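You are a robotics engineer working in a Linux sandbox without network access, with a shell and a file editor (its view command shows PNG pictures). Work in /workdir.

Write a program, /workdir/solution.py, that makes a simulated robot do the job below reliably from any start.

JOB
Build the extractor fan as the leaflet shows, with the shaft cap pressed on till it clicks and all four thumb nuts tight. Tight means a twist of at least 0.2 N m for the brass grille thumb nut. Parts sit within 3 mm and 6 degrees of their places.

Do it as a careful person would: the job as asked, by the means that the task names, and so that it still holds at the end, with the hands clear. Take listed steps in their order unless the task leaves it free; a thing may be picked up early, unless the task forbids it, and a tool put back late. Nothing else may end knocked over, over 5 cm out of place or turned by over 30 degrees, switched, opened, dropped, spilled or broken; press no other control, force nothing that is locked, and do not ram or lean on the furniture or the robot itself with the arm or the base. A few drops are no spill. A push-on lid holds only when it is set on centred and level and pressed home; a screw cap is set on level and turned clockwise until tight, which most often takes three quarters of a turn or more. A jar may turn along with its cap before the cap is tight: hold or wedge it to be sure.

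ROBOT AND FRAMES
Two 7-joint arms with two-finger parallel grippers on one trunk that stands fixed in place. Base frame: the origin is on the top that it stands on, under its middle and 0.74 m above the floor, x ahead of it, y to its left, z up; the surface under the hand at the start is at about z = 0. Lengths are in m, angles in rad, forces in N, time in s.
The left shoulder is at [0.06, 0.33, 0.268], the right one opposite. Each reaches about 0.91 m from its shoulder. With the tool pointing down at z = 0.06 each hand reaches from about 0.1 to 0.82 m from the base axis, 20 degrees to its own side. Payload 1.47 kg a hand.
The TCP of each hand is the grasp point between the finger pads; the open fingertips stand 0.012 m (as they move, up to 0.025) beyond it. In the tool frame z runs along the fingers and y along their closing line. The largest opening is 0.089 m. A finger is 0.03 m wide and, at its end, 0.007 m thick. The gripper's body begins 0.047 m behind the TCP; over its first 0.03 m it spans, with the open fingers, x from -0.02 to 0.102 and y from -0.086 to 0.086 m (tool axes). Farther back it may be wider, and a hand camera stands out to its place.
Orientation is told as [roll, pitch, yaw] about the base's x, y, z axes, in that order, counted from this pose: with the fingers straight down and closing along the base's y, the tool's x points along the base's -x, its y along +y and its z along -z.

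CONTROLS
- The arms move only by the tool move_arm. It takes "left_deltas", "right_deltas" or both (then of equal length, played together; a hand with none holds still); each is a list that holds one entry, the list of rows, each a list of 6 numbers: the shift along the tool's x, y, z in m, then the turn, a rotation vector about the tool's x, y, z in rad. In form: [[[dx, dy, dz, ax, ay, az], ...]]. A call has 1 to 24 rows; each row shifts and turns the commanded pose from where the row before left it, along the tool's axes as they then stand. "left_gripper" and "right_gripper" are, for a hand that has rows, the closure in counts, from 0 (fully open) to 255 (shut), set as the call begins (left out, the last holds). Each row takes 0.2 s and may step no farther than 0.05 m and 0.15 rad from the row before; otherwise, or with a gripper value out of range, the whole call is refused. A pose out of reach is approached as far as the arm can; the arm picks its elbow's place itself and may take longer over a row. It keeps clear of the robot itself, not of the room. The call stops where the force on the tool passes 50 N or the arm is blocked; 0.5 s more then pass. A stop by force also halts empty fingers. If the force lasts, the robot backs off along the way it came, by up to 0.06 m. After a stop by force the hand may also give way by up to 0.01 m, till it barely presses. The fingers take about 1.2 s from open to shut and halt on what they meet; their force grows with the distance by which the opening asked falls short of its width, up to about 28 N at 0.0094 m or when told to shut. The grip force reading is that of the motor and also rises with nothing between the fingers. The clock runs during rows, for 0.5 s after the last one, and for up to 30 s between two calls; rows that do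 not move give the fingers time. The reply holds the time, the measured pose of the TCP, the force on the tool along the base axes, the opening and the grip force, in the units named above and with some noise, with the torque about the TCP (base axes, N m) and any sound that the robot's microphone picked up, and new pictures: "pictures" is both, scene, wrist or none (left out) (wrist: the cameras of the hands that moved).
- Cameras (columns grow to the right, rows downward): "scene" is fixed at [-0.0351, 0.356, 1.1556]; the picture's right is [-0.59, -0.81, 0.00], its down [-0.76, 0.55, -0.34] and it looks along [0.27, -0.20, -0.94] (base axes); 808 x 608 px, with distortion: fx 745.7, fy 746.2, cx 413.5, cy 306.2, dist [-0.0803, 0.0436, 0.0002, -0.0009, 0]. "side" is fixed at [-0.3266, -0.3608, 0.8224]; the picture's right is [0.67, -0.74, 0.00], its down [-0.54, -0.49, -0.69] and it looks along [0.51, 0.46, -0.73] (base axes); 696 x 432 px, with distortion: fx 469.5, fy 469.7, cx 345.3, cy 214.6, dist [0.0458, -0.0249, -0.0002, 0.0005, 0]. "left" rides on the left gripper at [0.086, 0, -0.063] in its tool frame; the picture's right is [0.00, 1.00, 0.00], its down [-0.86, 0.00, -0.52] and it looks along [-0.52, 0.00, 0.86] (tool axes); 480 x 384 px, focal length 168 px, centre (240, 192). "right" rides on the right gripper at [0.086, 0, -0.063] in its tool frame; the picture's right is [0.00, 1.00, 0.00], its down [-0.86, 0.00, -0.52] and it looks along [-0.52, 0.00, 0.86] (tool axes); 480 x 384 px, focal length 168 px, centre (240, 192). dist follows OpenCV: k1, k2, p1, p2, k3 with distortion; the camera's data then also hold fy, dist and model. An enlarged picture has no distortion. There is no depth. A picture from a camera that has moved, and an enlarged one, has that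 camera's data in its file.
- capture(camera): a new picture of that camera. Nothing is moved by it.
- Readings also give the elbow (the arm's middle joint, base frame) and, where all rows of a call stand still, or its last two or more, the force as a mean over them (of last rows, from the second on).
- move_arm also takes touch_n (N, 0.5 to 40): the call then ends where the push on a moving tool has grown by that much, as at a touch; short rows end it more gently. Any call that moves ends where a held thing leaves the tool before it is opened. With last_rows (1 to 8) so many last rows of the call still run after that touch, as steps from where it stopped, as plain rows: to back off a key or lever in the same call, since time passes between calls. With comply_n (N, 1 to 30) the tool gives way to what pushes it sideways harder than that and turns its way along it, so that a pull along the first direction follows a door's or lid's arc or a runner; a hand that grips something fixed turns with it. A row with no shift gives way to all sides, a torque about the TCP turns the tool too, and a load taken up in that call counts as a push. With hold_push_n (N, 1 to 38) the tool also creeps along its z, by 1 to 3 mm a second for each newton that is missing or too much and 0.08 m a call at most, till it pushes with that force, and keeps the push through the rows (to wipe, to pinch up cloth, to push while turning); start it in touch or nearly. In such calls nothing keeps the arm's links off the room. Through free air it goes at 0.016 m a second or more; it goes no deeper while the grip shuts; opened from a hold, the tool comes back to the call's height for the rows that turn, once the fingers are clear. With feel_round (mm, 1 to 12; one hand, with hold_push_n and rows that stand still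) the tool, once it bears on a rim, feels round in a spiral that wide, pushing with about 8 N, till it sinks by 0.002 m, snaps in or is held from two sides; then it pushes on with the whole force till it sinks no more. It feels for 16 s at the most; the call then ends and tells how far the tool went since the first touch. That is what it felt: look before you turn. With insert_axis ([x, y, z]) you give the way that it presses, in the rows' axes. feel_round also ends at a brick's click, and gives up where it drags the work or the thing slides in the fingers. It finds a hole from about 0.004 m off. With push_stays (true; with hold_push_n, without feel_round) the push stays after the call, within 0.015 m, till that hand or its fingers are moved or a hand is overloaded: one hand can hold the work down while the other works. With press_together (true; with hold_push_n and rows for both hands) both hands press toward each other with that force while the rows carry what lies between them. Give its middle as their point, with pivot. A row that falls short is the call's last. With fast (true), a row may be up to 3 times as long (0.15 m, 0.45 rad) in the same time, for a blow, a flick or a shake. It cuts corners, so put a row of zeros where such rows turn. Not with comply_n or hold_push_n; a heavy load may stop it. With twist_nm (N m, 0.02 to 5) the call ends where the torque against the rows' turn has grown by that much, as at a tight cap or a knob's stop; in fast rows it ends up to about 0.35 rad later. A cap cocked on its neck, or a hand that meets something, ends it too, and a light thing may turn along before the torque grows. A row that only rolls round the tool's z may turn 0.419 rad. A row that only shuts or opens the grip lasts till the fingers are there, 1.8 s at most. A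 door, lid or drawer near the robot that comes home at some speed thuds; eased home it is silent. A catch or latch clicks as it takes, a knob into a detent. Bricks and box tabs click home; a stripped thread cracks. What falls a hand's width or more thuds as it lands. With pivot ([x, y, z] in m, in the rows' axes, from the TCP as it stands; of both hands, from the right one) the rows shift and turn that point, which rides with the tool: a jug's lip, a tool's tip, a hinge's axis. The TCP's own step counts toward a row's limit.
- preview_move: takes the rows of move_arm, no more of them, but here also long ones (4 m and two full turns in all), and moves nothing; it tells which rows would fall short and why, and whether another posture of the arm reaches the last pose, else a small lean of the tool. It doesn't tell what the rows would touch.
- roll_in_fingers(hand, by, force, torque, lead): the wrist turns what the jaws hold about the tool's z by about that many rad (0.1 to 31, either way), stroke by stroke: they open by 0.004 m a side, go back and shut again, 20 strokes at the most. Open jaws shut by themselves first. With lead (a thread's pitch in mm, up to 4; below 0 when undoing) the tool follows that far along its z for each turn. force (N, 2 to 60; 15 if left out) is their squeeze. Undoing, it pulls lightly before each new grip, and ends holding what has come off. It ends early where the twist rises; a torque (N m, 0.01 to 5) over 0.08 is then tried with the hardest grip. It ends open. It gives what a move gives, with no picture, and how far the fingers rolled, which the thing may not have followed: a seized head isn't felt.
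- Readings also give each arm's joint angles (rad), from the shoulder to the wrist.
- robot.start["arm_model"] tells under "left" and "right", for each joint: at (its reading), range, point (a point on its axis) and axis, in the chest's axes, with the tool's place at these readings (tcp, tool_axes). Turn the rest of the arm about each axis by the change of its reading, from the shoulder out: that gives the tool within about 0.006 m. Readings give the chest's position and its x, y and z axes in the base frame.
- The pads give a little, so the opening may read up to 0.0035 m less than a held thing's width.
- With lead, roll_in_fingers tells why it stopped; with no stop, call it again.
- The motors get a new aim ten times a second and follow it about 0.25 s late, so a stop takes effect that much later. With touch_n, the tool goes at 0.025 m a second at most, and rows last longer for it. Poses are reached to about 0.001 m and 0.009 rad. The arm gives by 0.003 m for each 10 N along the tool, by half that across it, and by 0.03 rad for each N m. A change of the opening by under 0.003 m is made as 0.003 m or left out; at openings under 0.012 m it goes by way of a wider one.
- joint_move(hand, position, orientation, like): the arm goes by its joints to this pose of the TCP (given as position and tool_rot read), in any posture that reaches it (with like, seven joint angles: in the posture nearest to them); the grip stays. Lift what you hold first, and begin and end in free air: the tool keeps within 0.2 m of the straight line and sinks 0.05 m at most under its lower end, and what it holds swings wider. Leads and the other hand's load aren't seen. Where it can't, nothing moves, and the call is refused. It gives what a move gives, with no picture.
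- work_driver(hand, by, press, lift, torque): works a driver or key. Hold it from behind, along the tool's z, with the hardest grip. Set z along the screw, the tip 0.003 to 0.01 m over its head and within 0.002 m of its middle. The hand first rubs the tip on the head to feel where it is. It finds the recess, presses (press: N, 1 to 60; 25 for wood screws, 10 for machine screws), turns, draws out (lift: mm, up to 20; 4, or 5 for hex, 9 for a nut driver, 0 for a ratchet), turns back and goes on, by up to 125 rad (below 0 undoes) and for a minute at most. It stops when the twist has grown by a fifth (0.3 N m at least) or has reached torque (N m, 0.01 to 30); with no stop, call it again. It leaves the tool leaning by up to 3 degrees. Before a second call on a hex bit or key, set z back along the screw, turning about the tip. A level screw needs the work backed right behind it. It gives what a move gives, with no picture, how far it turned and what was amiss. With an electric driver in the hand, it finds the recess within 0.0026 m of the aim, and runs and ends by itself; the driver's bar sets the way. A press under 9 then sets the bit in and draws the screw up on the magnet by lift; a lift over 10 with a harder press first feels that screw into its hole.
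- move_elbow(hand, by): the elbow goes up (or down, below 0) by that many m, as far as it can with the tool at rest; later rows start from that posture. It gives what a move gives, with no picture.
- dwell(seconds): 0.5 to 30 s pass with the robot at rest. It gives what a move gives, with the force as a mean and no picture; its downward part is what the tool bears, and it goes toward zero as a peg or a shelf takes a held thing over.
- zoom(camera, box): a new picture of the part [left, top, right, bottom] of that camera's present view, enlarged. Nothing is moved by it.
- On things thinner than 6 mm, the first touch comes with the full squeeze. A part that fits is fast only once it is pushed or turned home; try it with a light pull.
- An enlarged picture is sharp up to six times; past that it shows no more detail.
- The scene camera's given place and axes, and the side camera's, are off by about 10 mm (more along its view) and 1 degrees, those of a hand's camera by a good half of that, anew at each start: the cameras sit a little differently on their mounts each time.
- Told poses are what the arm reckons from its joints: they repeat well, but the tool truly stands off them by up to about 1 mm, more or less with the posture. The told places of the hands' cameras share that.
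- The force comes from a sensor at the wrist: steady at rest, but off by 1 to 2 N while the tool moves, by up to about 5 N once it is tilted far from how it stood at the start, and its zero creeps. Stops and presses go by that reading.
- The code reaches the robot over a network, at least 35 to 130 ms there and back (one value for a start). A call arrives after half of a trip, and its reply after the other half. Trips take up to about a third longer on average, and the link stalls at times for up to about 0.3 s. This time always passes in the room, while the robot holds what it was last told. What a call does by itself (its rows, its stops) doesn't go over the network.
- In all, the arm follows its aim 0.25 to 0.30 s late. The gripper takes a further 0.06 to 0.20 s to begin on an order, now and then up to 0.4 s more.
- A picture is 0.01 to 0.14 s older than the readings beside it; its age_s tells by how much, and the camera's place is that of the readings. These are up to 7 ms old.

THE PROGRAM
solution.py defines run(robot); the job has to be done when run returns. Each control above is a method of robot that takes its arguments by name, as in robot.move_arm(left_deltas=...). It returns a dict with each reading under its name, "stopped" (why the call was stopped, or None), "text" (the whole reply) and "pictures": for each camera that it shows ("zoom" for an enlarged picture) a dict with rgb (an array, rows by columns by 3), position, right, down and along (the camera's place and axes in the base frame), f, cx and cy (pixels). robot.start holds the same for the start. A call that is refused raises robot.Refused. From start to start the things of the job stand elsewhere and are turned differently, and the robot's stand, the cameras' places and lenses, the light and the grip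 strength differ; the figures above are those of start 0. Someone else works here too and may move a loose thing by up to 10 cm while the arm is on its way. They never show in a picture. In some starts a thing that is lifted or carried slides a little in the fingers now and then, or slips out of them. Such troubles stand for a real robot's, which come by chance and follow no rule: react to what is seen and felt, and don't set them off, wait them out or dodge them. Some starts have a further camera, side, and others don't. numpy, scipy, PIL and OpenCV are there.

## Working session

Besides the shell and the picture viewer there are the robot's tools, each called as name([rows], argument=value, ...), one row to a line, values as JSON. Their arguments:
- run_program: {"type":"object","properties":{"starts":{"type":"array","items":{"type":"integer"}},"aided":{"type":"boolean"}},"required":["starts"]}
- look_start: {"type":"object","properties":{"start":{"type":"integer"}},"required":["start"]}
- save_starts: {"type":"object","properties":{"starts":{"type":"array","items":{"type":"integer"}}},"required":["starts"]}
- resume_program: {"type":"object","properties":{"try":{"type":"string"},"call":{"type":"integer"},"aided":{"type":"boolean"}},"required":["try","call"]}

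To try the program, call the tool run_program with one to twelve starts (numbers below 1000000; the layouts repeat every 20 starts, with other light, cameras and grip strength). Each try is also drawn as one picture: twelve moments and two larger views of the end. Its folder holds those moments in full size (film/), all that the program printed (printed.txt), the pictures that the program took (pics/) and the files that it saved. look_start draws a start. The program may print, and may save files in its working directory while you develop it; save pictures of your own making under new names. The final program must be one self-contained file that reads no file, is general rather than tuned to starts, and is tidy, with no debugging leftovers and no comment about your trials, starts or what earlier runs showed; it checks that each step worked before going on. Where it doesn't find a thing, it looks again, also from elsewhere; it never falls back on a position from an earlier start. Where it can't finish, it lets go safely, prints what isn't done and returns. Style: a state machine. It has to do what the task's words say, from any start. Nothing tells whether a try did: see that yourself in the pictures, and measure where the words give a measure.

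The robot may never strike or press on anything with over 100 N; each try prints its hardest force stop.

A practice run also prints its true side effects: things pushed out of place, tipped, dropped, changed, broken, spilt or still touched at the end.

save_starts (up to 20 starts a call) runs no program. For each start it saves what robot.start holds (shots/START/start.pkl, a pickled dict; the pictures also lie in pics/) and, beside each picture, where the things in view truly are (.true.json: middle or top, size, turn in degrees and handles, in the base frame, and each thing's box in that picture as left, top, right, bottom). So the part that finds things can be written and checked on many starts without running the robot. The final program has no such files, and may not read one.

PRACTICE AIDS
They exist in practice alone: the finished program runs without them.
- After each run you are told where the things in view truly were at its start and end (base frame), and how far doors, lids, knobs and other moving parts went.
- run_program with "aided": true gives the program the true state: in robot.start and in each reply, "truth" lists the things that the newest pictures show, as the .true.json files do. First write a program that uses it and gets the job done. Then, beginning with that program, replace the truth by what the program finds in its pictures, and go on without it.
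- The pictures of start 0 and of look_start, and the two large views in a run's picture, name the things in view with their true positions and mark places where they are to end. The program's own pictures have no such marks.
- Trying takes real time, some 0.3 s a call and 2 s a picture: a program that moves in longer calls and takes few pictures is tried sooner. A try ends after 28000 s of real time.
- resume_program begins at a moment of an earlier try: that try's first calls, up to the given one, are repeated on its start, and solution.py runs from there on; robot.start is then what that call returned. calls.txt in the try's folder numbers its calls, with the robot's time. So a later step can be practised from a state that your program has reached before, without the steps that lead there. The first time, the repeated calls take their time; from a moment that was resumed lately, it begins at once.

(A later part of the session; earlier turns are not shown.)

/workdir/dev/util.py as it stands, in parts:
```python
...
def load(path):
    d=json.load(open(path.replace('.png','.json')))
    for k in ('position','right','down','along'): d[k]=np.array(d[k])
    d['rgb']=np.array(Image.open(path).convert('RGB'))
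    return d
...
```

```bash
cd /workdir && cat src/*.py && cat dev/lib.py && cat dev/mont.py && cat dev/e5.py
```

```text
"""Builds the extractor fan that the leaflet shows."""

import itertools

import cv2
import numpy as np
from scipy.spatial.transform import Rotation

# ---------------------------------------------------------------- geometry

X, Y, Z = np.eye(3)
TOOL_DOWN = np.diag([-1.0, 1.0, -1.0])


def vec(*v):
    return np.array(v, float)


def unit(v):
    return v / max(np.linalg.norm(v), 1e-12)


def turn(v):
    """The rotation matrix of a rotation vector."""
    return cv2.Rodrigues(np.asarray(v, float))[0]


def turn_of(R):
    """The rotation vector of a rotation matrix."""
    return Rotation.from_matrix(R).as_rotvec()


def turn_onto(a, b):
    """The shortest rotation that takes direction a to direction b."""
    axis = np.cross(a, b)
    if np.linalg.norm(axis) < 1e-9:
        axis = np.cross(a, X if abs(a[0]) < 0.9 else Y)
    return turn(unit(axis) * angle(a, b))


def angle(a, b):
    return float(np.arccos(np.clip(unit(a) @ unit(b), -1, 1)))


def wrap(a, period=2 * np.pi):
    return (a + period / 2) % period - period / 2


def heading(a):
    return vec(np.cos(a), np.sin(a), 0)


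class Pose:
    """A place p and axes R (columns)."""

    def __init__(self, p=(0, 0, 0), R=np.eye(3)):
        self.p, self.R = np.array(p, float), np.array(R, float)

    def __matmul__(self, other):
        return Pose(self.out(other.p), self.R @ other.R)

    def inv(self):
        return Pose(-self.p @ self.R, self.R.T)

    def out(self, points):
        return np.asarray(points, float) @ self.R.T + self.p

    def into(self, points):
        return (np.asarray(points, float) - self.p) @ self.R

    def shifted(self, d):
        return Pose(self.p + d, self.R)

    def turned(self, v, about=None):
        about = self.p if about is None else about
        return Pose(about + turn(v) @ (self.p - about), turn(v) @ self.R)

    @property
    def axis(self):
        return self.R[:, 2]

    @property
    def yaw(self):
        return float(np.arctan2(self.R[1, 0], self.R[0, 0]))

    @property
    def tilt(self):
        return angle(self.axis, Z)


def upright(p, yaw=0.0):
    return Pose(p, turn(Z * yaw))


def pointing_down(yaw, pitch=0.0):
    """Tool axes with the fingers down; a positive pitch lifts the camera's side."""
    return turn(Z * yaw) @ turn(Y * pitch) @ TOOL_DOWN


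class Cylinder:
    """An upright solid cylinder in a part's frame."""

    def __init__(self, diameter, z0, z1, at=(0, 0), rims=(True, True), sides=True):
        self.r, self.z0, self.z1 = diameter / 2, z0, z1
        self.c, self.rims, self.sides = vec(at[0], at[1], 0), rims, sides

    def edges(self, eye, step):
        found = [ring(self.c + Z * z, self.r, step)
                 for z, shown in zip((self.z0, self.z1), self.rims) if shown]
        d = (eye - self.c)[:2]
        if self.sides and np.hypot(*d) > 1.05 * self.r:
            for sign in (-1, 1):
                a = np.arctan2(d[1], d[0]) + sign * np.arccos(self.r / np.hypot(*d))
                foot = self.c + self.r * heading(a)
                found.append(line(foot + Z * self.z0, foot + Z * self.z1, step))
        return found

    def hides(self, eye, points, grow):
        o, d = eye - self.c, points - eye
        a = (d[:, :2] ** 2).sum(1) + 1e-15
        b = d[:, :2] @ o[:2] / a
        root = b * b - (o[:2] @ o[:2] - (self.r + grow) ** 2) / a
        half = np.sqrt(np.maximum(root, 0))
        t = (vec(self.z0 - grow, self.z1 + grow)[:, None] - o[2]) / (d[:, 2] + 1e-15)
        return (np.maximum(np.maximum(-b - half, t.min(0)), 0)
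                < np.minimum(np.minimum(half - b, t.max(0)), 1))


class Box:
    """A solid box in a part's frame, turned by yaw about the part's axis."""

    def __init__(self, low, high, yaw=0.0, drawn=True):
        self.ends, self.R, self.drawn = np.sort([low, high], axis=0), turn(Z * yaw), drawn

    def edges(self, eye, step):
        found = []
        for corner in itertools.product((0, 1), repeat=3) if self.drawn else ():
            for k in np.flatnonzero(np.array(corner) == 0):
                a = self.ends[corner, (0, 1, 2)]
                b = np.where(np.arange(3) == k, self.ends[1], a)
                found.append(line(self.R @ a, self.R @ b, step))
        return found

    def hides(self, eye, points, grow):
        o, d = eye @ self.R, (points - eye) @ self.R + 1e-15
        t = (self.ends + [[-grow], [grow]] - o)[:, None] / d
        return np.maximum(t.min(0).max(1), 0) < np.minimum(t.max(0).min(1), 1)


class Ring:
    """The mouth of a hole: an edge that hides nothing."""

    def __init__(self, diameter, z, at=(0, 0)):
        self.c, self.r = vec(at[0], at[1], z), diameter / 2

    def edges(self, eye, step):
        return [ring(self.c, self.r, step)]

    def hides(self, eye, points, grow):
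        return np.zeros(len(points), bool)


def ring(centre, r, step):
    a = np.linspace(0, 2 * np.pi, int(np.clip(2 * np.pi * r / step, 12, 160)), endpoint=False)
    c, s = np.cos(a)[:, None], np.sin(a)[:, None]
    return np.hstack([centre + r * (c * X + s * Y), c * Y - s * X])


def line(a, b, step):
    n = int(min(np.linalg.norm(b - a) / step, 60))
    t = ((np.arange(n) + 0.5) / max(n, 1))[:, None]
    return np.hstack([a + t * (b - a), np.tile(unit(b - a), (n, 1))])


def hidden(solids, eye, points, grow):
    mask = np.zeros(len(points), bool)
    for solid in solids:
        mask |= solid.hides(eye, points, grow)
    return mask
# ---------------------------------------------------------------- pictures

class View:
    """A picture, the camera's pose, and what may stand in front of the things in it."""

    def __init__(self, picture, mount=Pose(), covers=()):
        self.rgb = np.ascontiguousarray(picture["rgb"], np.uint8)
        axes = np.array([picture[k] for k in ("right", "down", "along")], float).T
        self.told = Pose(picture["position"], axes)
        self.camera = self.told @ mount
        self.f = vec(picture["f"], picture.get("fy", picture["f"]))
        self.centre = vec(picture["cx"], picture["cy"]) - 0.5
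        self.dist = picture.get("dist")
        self.size = vec(self.rgb.shape[1], self.rgb.shape[0])
        self.covers = list(covers)
        self.tone = cv2.GaussianBlur(self.rgb.astype(np.float32), (0, 0), 0.8)

    def project(self, points):
        c = self.camera.into(points)
        xy = c[..., :2] / np.maximum(c[..., 2:], 1e-4)
        if self.dist is not None:
            r2 = np.minimum((xy ** 2).sum(-1, keepdims=True), 2.5)
            xy = xy * (1 + self.dist[0] * r2 + self.dist[1] * r2 ** 2)
        return xy * self.f + self.centre

    def pixel(self, point):
        """The size of a pixel at that point, in m."""
        return max(self.camera.into(point)[2], 0.02) / self.f[0]

    def on_plane(self, uv, z):
        """Where the ray through a pixel meets the level z."""
        xy = start = (np.asarray(uv, float) - self.centre) / self.f
        for _ in range(8 if self.dist is not None else 0):
            r2 = xy @ xy
            xy = start / (1 + self.dist[0] * r2 + self.dist[1] * r2 ** 2)
        ray = self.camera.R @ vec(*xy, 1)
        return self.camera.p + ray * (z - self.camera.p[2]) / min(ray[2], -1e-3)

    def shows(self, points, margin=3):
        uv = self.project(points)
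        seen = ((uv > margin) & (uv < self.size - 1 - margin)).all(-1)
        for pose, solids in self.covers:
            seen &= ~hidden(solids, pose.into(self.camera.p), pose.into(points), 0.0)
        return seen

    def outline(self, shape, pose, spacing=5):
        """The visible edge points of a shape, each with its tangent, in the shape's frame."""
        eye = pose.into(self.camera.p)
        step = spacing * self.pixel(pose.p)
        found = np.vstack([e for solid in shape for e in solid.edges(eye, step)])
        towards = unit_rows(eye - found[:, :3])
        keep = ~hidden(shape, eye, found[:, :3] + 0.0006 * towards, -0.0001)
        keep &= np.abs((towards * found[:, 3:]).sum(1)) < 0.97
        return found[keep & self.shows(pose.out(found[:, :3]))]

    def normals(self, edges, pose):
        uv = self.project(pose.out(edges[:, :3]))
        along = unit_rows(self.project(pose.out(edges[:, :3] + 1e-4 * edges[:, 3:])) - uv)
        return uv, along[:, ::-1] * (1, -1)

    def slopes(self, uv, normals, offsets):
        """How steeply the colour changes across each edge point, at these offsets."""
        at = uv[:, None] + normals[:, None] * offsets[:, None]
        side = 1.5 * normals[:, None, ::-1] * (1, -1)
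        tone = sum(sample(self.tone, at + k * side) for k in (-1, 0, 1)) / 3
        level = tone.mean((1, 2))[:, None] + 25
        return np.linalg.norm(np.gradient(tone, offsets, axis=1), axis=2) / np.sqrt(3) / level

    def find_edges(self, uv, normals, reach):
        """The offset of the likeliest edge within reach of each point, and a weight for it."""
        step = max(0.5, reach / 12)
        offsets = np.arange(-reach - 2 * step, reach + 2.5 * step, step)
        slope = self.slopes(uv, normals, offsets)
        a, b, c = slope[:, :-2], slope[:, 1:-1], slope[:, 2:]
        worth = np.where((b >= a) & (b > c), strength(b), 0) * np.exp(-(offsets[1:-1] / reach) ** 2)
        i, k = np.arange(len(uv)), worth.argmax(1)
        fine = 0.5 * (a - c)[i, k] / np.minimum((a - 2 * b + c)[i, k], -1e-9)
        return offsets[k + 1] + step * np.clip(fine, -1, 1), strength(b[i, k]) * (worth[i, k] > 0)


def unit_rows(v):
    return v / np.maximum(np.linalg.norm(v, axis=-1, keepdims=True), 1e-12)


def sample(image, uv):
    uv = np.clip(uv, -10, 4000).astype(np.float32)
    return cv2.remap(image, uv[..., 0], uv[..., 1], cv2.INTER_LINEAR, borderMode=cv2.BORDER_REPLICATE)


def strength(slope):
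    """From 0 for grain to 1 for a clear edge."""
    return slope ** 2 / (slope ** 2 + 0.03 ** 2)
import glob,sys,os,pickle,json
_src=''.join(open(f).read()+'\n\n' for f in sorted(glob.glob('/workdir/src/*.py')))
open('/tmp/_all.py','w').write(_src)
exec(compile(_src,'/tmp/_all.py','exec'))
from PIL import Image
sys.path.insert(0,'/workdir/dev')
from mont import mont
np.set_printoptions(precision=4,suppress=True,linewidth=200)
def draw(v,items,scale=2):
    im=cv2.resize(v.rgb,None,fx=scale,fy=scale,interpolation=cv2.INTER_CUBIC)
    im=np.clip(255*(im/255.)**0.7,0,255).astype('u1')
    for shape,pose in items:
        e=v.outline(shape,pose)
        for u in v.project(pose.out(e[:,:3])):
            cv2.circle(im,tuple(np.round(((u+0.5)*scale-0.5)*8).astype(int).tolist()),9,(255,0,255),-1,cv2.LINE_AA,3)
    return im
def dimfit(make,x0,views,steps,reaches=(12,8,6,4,3,2,2,1.5,1.5),free=None,verbose=True):
    """make(x)-> list of (view,shape,pose) (may change view.camera). Generic numeric fit using nearest model points."""
    x=np.array(x0,float); free=list(range(len(x))) if free is None else free
    for reach in reaches:
        obs=[]
        for v,shape,pose in make(x):
            eye=pose.into(v.camera.p); step=5*v.pixel(pose.p)
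            e=v.outline(shape,pose)
            if not len(e): obs.append(None); continue
            uv,n=v.normals(e,pose); off,w=v.find_edges(uv,n,reach)
            obs.append((uv,n,off,w,e))
        def res(x):
            out=[]
            for (v,shape,pose),o in zip(make(x),obs):
                if o is None: continue
                eye=pose.into(v.camera.p); step=1.0*v.pixel(pose.p)
                al=np.vstack([e for s in shape for e in s.edges(eye,step)])
                from scipy.spatial import cKDTree
                _,i=cKDTree(np.hstack([al[:,:3],al[:,3:]*0.02])).query(np.hstack([o[4][:,:3],o[4][:,3:]*0.02]))
                a=al[i]; P=a[:,:3]+a[:,3:]*((o[4][:,:3]-a[:,:3])*a[:,3:]).sum(1,keepdims=True)
                out.append(((v.project(pose.out(P))-o[0])*o[1]).sum(1))
            return np.concatenate(out)
        r0=res(x); J=np.stack([(res(x+np.eye(len(x))[k]*steps[k])-res(x-np.eye(len(x))[k]*steps[k]))/(2*steps[k]) for k in free],1)
        off=np.concatenate([o[2] for o in obs if o]); w=np.concatenate([o[3] for o in obs if o]); d=np.zeros(len(free))
        for it in range(6):
            r=off-J@d; W=w/(1+(r/(reach/3))**2)**(1 if it else 0.3)
            A=J.T@(J*W[:,None])+np.diag(1/(np.array(steps)[free]*50)**2); d=np.linalg.solve(A,J.T@(W*off))
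        x[free]+=d
    if verbose: print('rms',np.sqrt((W*r*r).sum()/W.sum()),'inl',(w*(abs(r)<1)).mean(),len(r))
    return x,np.sqrt(np.diag(np.linalg.inv(A)))*0.4
import sys,glob
from PIL import Image, ImageDraw
def mont(files,cols=4,w=480,out='/workdir/v/a.png'):
    ims=[Image.open(f).convert('RGB') if isinstance(f,str) else Image.fromarray(f) for f in files]
    h=int(w*ims[0].height/ims[0].width); rows=(len(ims)+cols-1)//cols
    M=Image.new('RGB',(cols*w,rows*h))
    for i,im in enumerate(ims):
        im=im.resize((w,h),Image.BICUBIC)
        if isinstance(files[i],str): ImageDraw.Draw(im).text((3,3),files[i].split('/')[-1][:-4],fill=(255,0,255))
        M.paste(im,((i%cols)*w,(i//cols)*h))
    M.save(out)
if __name__=='__main__':
    run=glob.glob(f'/workdir/runs/{int(sys.argv[1]):03d}_*')[0]
    fs=sorted(f for f in glob.glob(run+'/pics/*.png') if not f.split('/')[-1].startswith('000'))
    fs=eval('fs[%s]'%sys.argv[2]) if ':' in sys.argv[2] else [fs[int(i)] for i in sys.argv[2].split(',')]
    mont(fs,int(sys.argv[3]) if len(sys.argv)>3 else 4,int(sys.argv[4]) if len(sys.argv)>4 else 480)
def cnt(w): return int(round(255*(1-w/0.0888)))
def run(robot):
    L=Arm(robot,'left'); Rr=Arm(robot,'right')
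    H=np.array([0.33,-0.04,0.0]); log=[]
    def tr(name=''):
        T=robot.capture(camera='scene')['truth']
        if name: print('   TRUTH',[(t['centre'],t['yaw'],t['tilt'],t['foot_top_z']) for t in T if name in t['name']])
        return T
    def snap(A,tag,half=0.02,dz=0.02):
        log.append((tag,A.h,A.p,A.R,A.last[A.h+'_width'],A.zoom_at(A.p+A.R[:,2]*dz,half)))
    def pick(A,xy,z,yaw,w,tag,half=0.02):
        p=np.array([xy[0],xy[1],z])
        A.jm([p[0],p[1],0.22],down(yaw)); A.rows([[0]*6],grip=cnt(w+0.016))
        A.go(p+[0,0,0.03],down(yaw),tag=None); A.go(p,down(yaw),touch_n=5,tag='down'); A.grip(255)
        snap(A,tag+' gripped',half)
        A.go([p[0],p[1],0.24],tag='lift'); snap(A,tag+' lifted',half)
    def put(A,xy,z0,z1,yaw,w,tag,half=0.02,touch=6,release=True):
        p=np.array([xy[0],xy[1],z0])
        A.jm([p[0],p[1],0.24],down(yaw)); A.go(p+[0,0,0.012],down(yaw),tag='above'); snap(A,tag+' above',half)
        A.rows([[0,0,(A.p[2]-z1)/4,0,0,0]]*4,touch_n=touch); A.show('PUT '+tag); snap(A,tag+' in',half)
        if release:
            A.grip(cnt(w+0.012)); A.go([p[0],p[1],0.24],tag='up')
    S=[H+[a*0.058,b*0.058,0] for a,b in((-1,1),(1,1),(1,-1),(-1,-1))]
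    for y in (0.3,1.57,3.14,4.71):
        L.jm(H+[0,0,0.19],down(y)); L.go(H+[0,0,0.15],down(y),tag=None); snap(L,'shaft',0.02,0.04); L.go(H+[0,0,0.19],tag=None)
    L.jm([0.35,0.3,0.25],down(2.5))
    z=0.0485
    pick(Rr,[0.46,-0.19],z,-1.57,0.026,'imp',0.02)
    Rr.jm([0.35,-0.15,0.36],down(-3.14))
    L.jm([0.35,0.08,0.27],down(4.71,-1.55)); log.append(('imp side','left',L.p,L.R,0,L.zoom_at(Rr.p-[0,0,0.035],0.03))); L.jm([0.35,0.3,0.25],down(2.5))
    Rr.jm(H+[0.0005,0.0003,0.24],down(-1.57)); Rr.go(H+[0.0005,0.0003,0.162],down(-1.57))
    for i in range(26):
        Rr.rows([[0,0,0.002,0,0,0]]); Rr.show('press')
        if Rr.last['right_wrist_force'][2]>36: break
    tr('impeller')
    pickle.dump(log,open('log.pkl','wb'))
```

```bash
cd /workdir && python3 dev/mont.py 8 : 3 560 && ls runs/008_start3/pics | grep png
```

```text
137_zoom.png
142_zoom.png
146_zoom.png
151_zoom.png
160_zoom.png
163_zoom.png
166_zoom.png
199_scene.png
```

View /workdir/v/a.png

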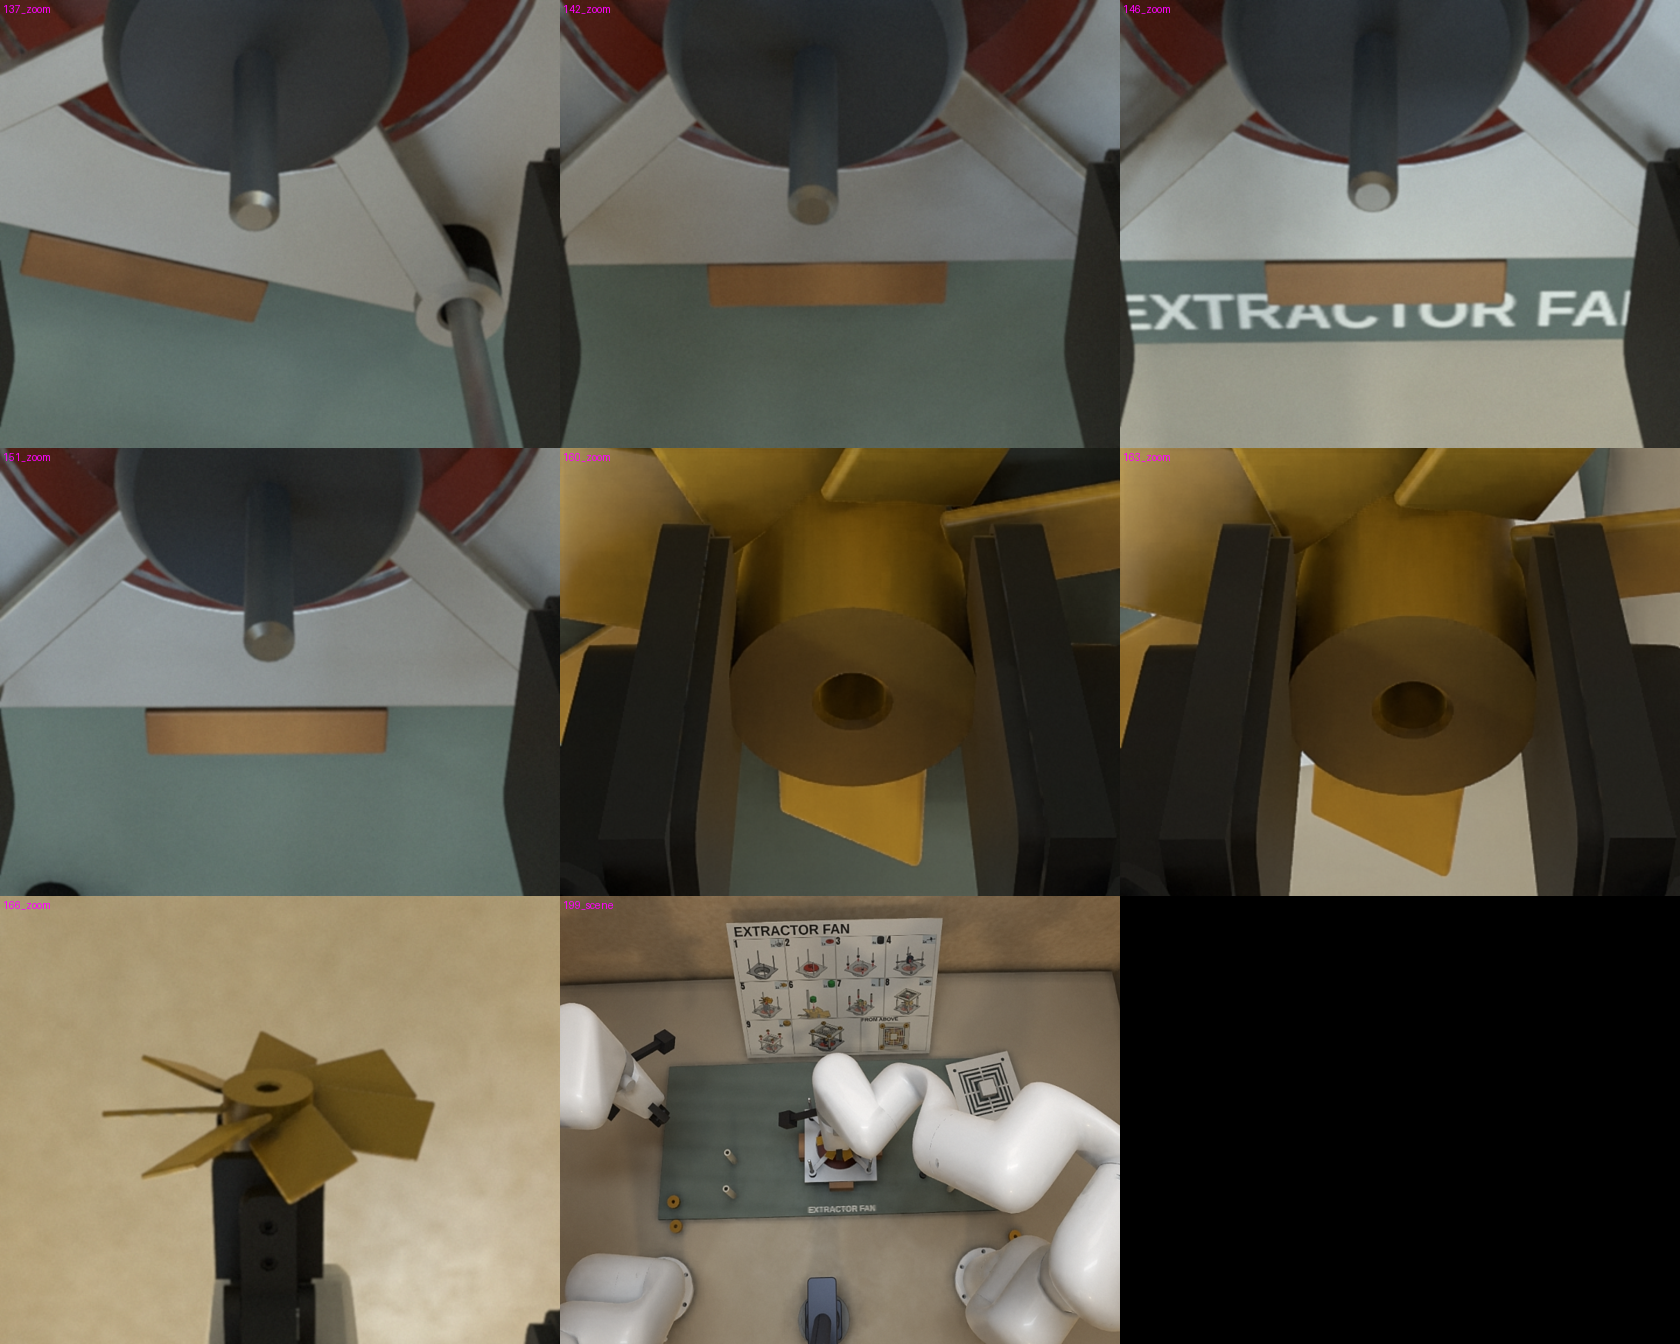

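```bash
cd /workdir && cat dev/pr.sh; bash dev/pr.sh 8 230 | tail -60; python3 - <<'E'
import json,glob
t=json.load(open(glob.glob('/workdir/shots/3/pics/*scene.true.json')[0]))
print(json.dumps(t)[:3000])
E
```

```text
#!/bin/bash
grep -v '^   like' /workdir/runs/$(printf %03d $1)_*/printed.txt | grep -v '^jm' | sed -e 's/the force on the tool changed by as much as was asked.*got/TOUCH/' | cut -c1-${2:-230}
down t 190.7 r [0.4601, -0.1901, 0.0486] [0.0, 0.0, -1.571] F [0.1, 0.3, 0.1] T [-0.04, 0.0, 0.0] w 0.0419 0.0 []
grip 255 t 192.0 r [0.4596, -0.1902, 0.0485] [0.0, 0.0, -1.571] F [-0.1, 0.4, 0.3] T [-0.07, -0.01, 0.0] w 0.0261 28.0 []
lift t 193.8 r [0.4596, -0.1904, 0.24] [0.0, 0.0, -1.571] F [0.6, 0.1, 0.3] T [-0.03, 0.09, -0.01] w 0.0261 27.5 []
go t 205.8 r [0.3299, -0.0394, 0.1626] [0.002, 0.0, -1.576] F [0.2, 0.9, 0.2] T [-0.13, 0.03, 0.01] w 0.0257 28.3 []
press t 206.8 r [0.3298, -0.0394, 0.1606] [0.002, 0.0, -1.576] F [-0.1, 0.5, 0.1] T [-0.08, -0.02, 0.0] w 0.0257 27.7 []
press t 207.8 r [0.33, -0.0397, 0.1585] [0.002, 0.0, -1.576] F [0.3, 0.2, -0.1] T [-0.04, 0.03, 0.0] w 0.0257 27.8 []
press t 208.7 r [0.3301, -0.0396, 0.1568] [0.002, 0.0, -1.576] F [0.8, 0.6, 0.7] T [-0.1, 0.03, -0.01] w 0.0257 27.9 []
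press t 209.6 r [0.3303, -0.0395, 0.1564] [0.004, 0.0, -1.576] F [0.0, -0.4, 3.7] T [-0.13, 0.01, -0.01] w 0.0257 28.0 []
press t 210.5 r [0.3308, -0.0392, 0.1553] [0.004, 0.0, -1.576] F [-0.4, -0.7, 6.1] T [-0.16, 0.06, 0.0] w 0.0257 28.3 []
press t 211.4 r [0.3309, -0.039, 0.1545] [0.004, 0.0, -1.578] F [-0.2, -2.5, 8.3] T [-0.18, 0.08, -0.01] w 0.0257 28.0 []
press t 212.3 r [0.3307, -0.0391, 0.1535] [0.005, 0.002, -1.576] F [-0.5, -1.3, 9.8] T [-0.15, 0.1, 0.0] w 0.0257 28.2 []
press t 213.2 r [0.3309, -0.0387, 0.1526] [0.005, 0.0, -1.576] F [-1.2, -2.4, 12.0] T [-0.19, 0.16, -0.02] w 0.0257 27.7 []
press t 214.1 r [0.331, -0.0379, 0.1516] [0.005, 0.003, -1.576] F [-1.8, -1.5, 13.8] T [-0.12, 0.15, 0.01] w 0.0251 27.6 []
press t 215.0 r [0.331, -0.0373, 0.151] [0.005, 0.005, -1.576] F [-2.7, -1.9, 16.0] T [-0.16, 0.2, 0.0] w 0.0251 27.8 []
press t 215.9 r [0.3312, -0.0375, 0.1501] [0.005, 0.004, -1.576] F [-4.1, -2.9, 19.2] T [-0.23, 0.2, 0.0] w 0.0251 28.0 []
press t 216.9 r [0.3311, -0.0374, 0.149] [0.005, 0.004, -1.576] F [-4.5, -3.6, 20.2] T [-0.22, 0.19, -0.01] w 0.0251 28.4 []
press t 217.8 r [0.3311, -0.0376, 0.1467] [0.005, 0.004, -1.576] F [-4.2, -3.4, 20.2] T [-0.21, 0.19, -0.01] w 0.0251 28.1 []
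press t 218.7 r [0.3311, -0.0376, 0.1465] [0.004, 0.005, -1.576] F [-5.4, -4.9, 24.2] T [-0.18, 0.26, 0.01] w 0.0251 28.0 []
press t 219.6 r [0.3312, -0.0376, 0.1463] [0.003, 0.007, -1.576] F [-6.9, -6.9, 28.5] T [-0.16, 0.31, 0.02] w 0.0251 28.0 []
press t 220.5 r [0.3311, -0.0375, 0.1457] [0.004, 0.006, -1.576] F [-8.3, -8.1, 32.0] T [-0.22, 0.32, 0.01] w 0.0251 27.8 []
press t 221.4 r [0.3314, -0.038, 0.1405] [0.005, 0.007, -1.576] F [-5.9, -6.5, 24.6] T [-0.12, 0.23, 0.0] w 0.0251 27.8 []
press t 222.3 r [0.3314, -0.0381, 0.1369] [0.005, 0.007, -1.576] F [-4.7, -4.4, 21.6] T [-0.11, 0.18, 0.0] w 0.0248 27.8 []
press t 223.2 r [0.3314, -0.0382, 0.135] [0.004, 0.005, -1.576] F [-4.6, -5.9, 21.9] T [-0.17, 0.23, 0.0] w 0.0248 27.8 []
press t 224.1 r [0.3311, -0.0383, 0.1323] [0.006, 0.004, -1.576] F [-4.6, -5.6, 20.5] T [-0.19, 0.19, 0.0] w 0.0248 28.1 []
press t 225.0 r [0.3313, -0.0382, 0.1299] [0.006, 0.004, -1.576] F [-4.7, -5.3, 19.5] T [-0.18, 0.09, 0.0] w 0.0248 28.2 []
press t 225.9 r [0.3313, -0.0381, 0.128] [0.006, 0.004, -1.576] F [-4.4, -4.9, 18.9] T [-0.16, 0.1, -0.01] w 0.0248 27.8 []
press t 226.9 r [0.3311, -0.0381, 0.1258] [0.006, 0.004, -1.576] F [-4.1, -4.9, 18.9] T [-0.17, 0.13, 0.0] w 0.0248 27.1 []
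press t 227.8 r [0.3313, -0.0379, 0.1243] [0.006, 0.004, -1.576] F [-5.0, -5.6, 20.1] T [-0.17, 0.11, 0.0] w 0.0248 27.1 []
press t 228.7 r [0.3314, -0.0379, 0.1242] [0.004, 0.005, -1.576] F [-6.4, -5.7, 24.6] T [-0.16, 0.21, 0.0] w 0.0248 27.7 []
press t 229.6 r [0.3314, -0.0379, 0.1241] [0.004, 0.007, -1.574] F [-8.1, -7.4, 29.1] T [-0.19, 0.23, 0.02] w 0.0248 27.7 []
   TRUTH [([0.331, -0.039, 0.1], -106.0, 1, [0.086, 0.114])]
{"time_s": 0.0, "things": [{"name": "red draft flap", "centre": [0.455, 0.12, 0.02], "size": [0.098, 0.098, 0.021], "yaw": -90.0, "tilt": 0, "foot_top_z": [0.009, 0.03], "box": [269, 239, 332, 298]}, {"name": "fan motor", "centre": [0.512, 0.323, 0.047], "size": [0.133, 0.133, 0.075], "yaw": 27.0, "tilt": 0, "foot_top_z": [0.009, 0.084], "box": [145, 216, 225, 288]}, {"name": "yellow impeller", "centre": [0.46, -0.19, 0.022], "size": [0.094, 0.096, 0.026], "yaw": -90.0, "tilt": 0, "foot_top_z": [0.009, 0.035], "box": [469, 231, 530, 287]}, {"name": "white fan grille", "centre": [0.449, -0.372, 0.019], "size": [0.15, 0.15, 0.02], "yaw": 12.0, "tilt": 0, "foot_top_z": [0.009, 0.029], "box": [555, 210, 677, 319]}, {"name": "rubber grommet", "centre": [0.515, -0.021, 0.015], "size": [0.016, 0.016, 0.012], "yaw": 113.0, "tilt": 0, "foot_top_z": [0.009, 0.021], "box": [385, 223, 395, 235]}, {"name": "cream spacer sleeve", "centre": [0.31, 0.19, 0.045], "size": [0.013, 0.013, 0.072], "yaw": -90.0, "tilt": 0, "foot_top_z": [0.009, 0.081], "box": [237, 344, 256, 364]}, {"name": "rubber grommet", "centre": [0.137, 0.129, 0.006], "size": [0.016, 0.016, 0.012], "yaw": -180.0, "tilt": 0, "foot_top_z": [0.0, 0.012], "box": [284, 471, 297, 483]}, {"name": "cream spacer sleeve", "centre": [0.24, 0.19, 0.045], "size": [0.013, 0.013, 0.072], "yaw": -90.0, "tilt":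 0, "foot_top_z": [0.009, 0.081], "box": [235, 393, 255, 411]}, {"name": "rubber grommet", "centre": [0.348, -0.165, 0.015], "size": [0.016, 0.016, 0.012], "yaw": -161.0, "tilt": 0, "foot_top_z": [0.009, 0.021], "box": [482, 322, 494, 335]}, {"name": "cream spacer sleeve", "centre": [0.31, -0.27, 0.045], "size": [0.013, 0.013, 0.072], "yaw": -90.0, "tilt": 0, "foot_top_z": [0.009, 0.081], "box": [554, 335, 572, 356]}, {"name": "rubber grommet", "centre": [0.213, -0.211, 0.015], "size": [0.016, 0.016, 0.012], "yaw": -52.0, "tilt": 0, "foot_top_z": [0.009, 0.021], "box": [518, 411, 530, 423]}, {"name": "cream spacer sleeve", "centre": [0.24, -0.27, 0.045], "size": [0.013, 0.013, 0.072], "yaw": -90.0, "tilt": 0, "foot_top_z": [0.009, 0.081], "box": [558, 384, 576, 402]}, {"name": "green shaft cap", "centre": [0.278, -0.462, 0.008], "size": [0.018, 0.018, 0.015], "yaw": -125.0, "tilt": 0, "foot_top_z": [0.0, 0.015], "box": [678, 362, 693, 376]}, {"name": "brass grille thumb nut", "centre": [0.181, 0.309, 0.007], "size": [0.026, 0.026, 0.014], "yaw": 122.0, "tilt": 0, "foot_top_z": [0.0, 0.014], "box": [158, 439, 178, 458]}, {"name": "brass grille thumb nut", "centre": [0.228, 0.314, 0.016], "size": [0.026, 0.026, 0.014], "yaw": 81.0, "tilt": 0, "foot_top_z": [0.009, 0.023], "box": [155, 407, 174, 425]}, {"name": "brass grille thumb nut", "centre": [0.305, -0.309, 0.016], "size": [0.026, 0.026, 0.014], "yaw": -141.0, "tilt": 0, "foot_top_z": [0.009, 0.023], "box": [576, 344, 595, 362]}]}
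```

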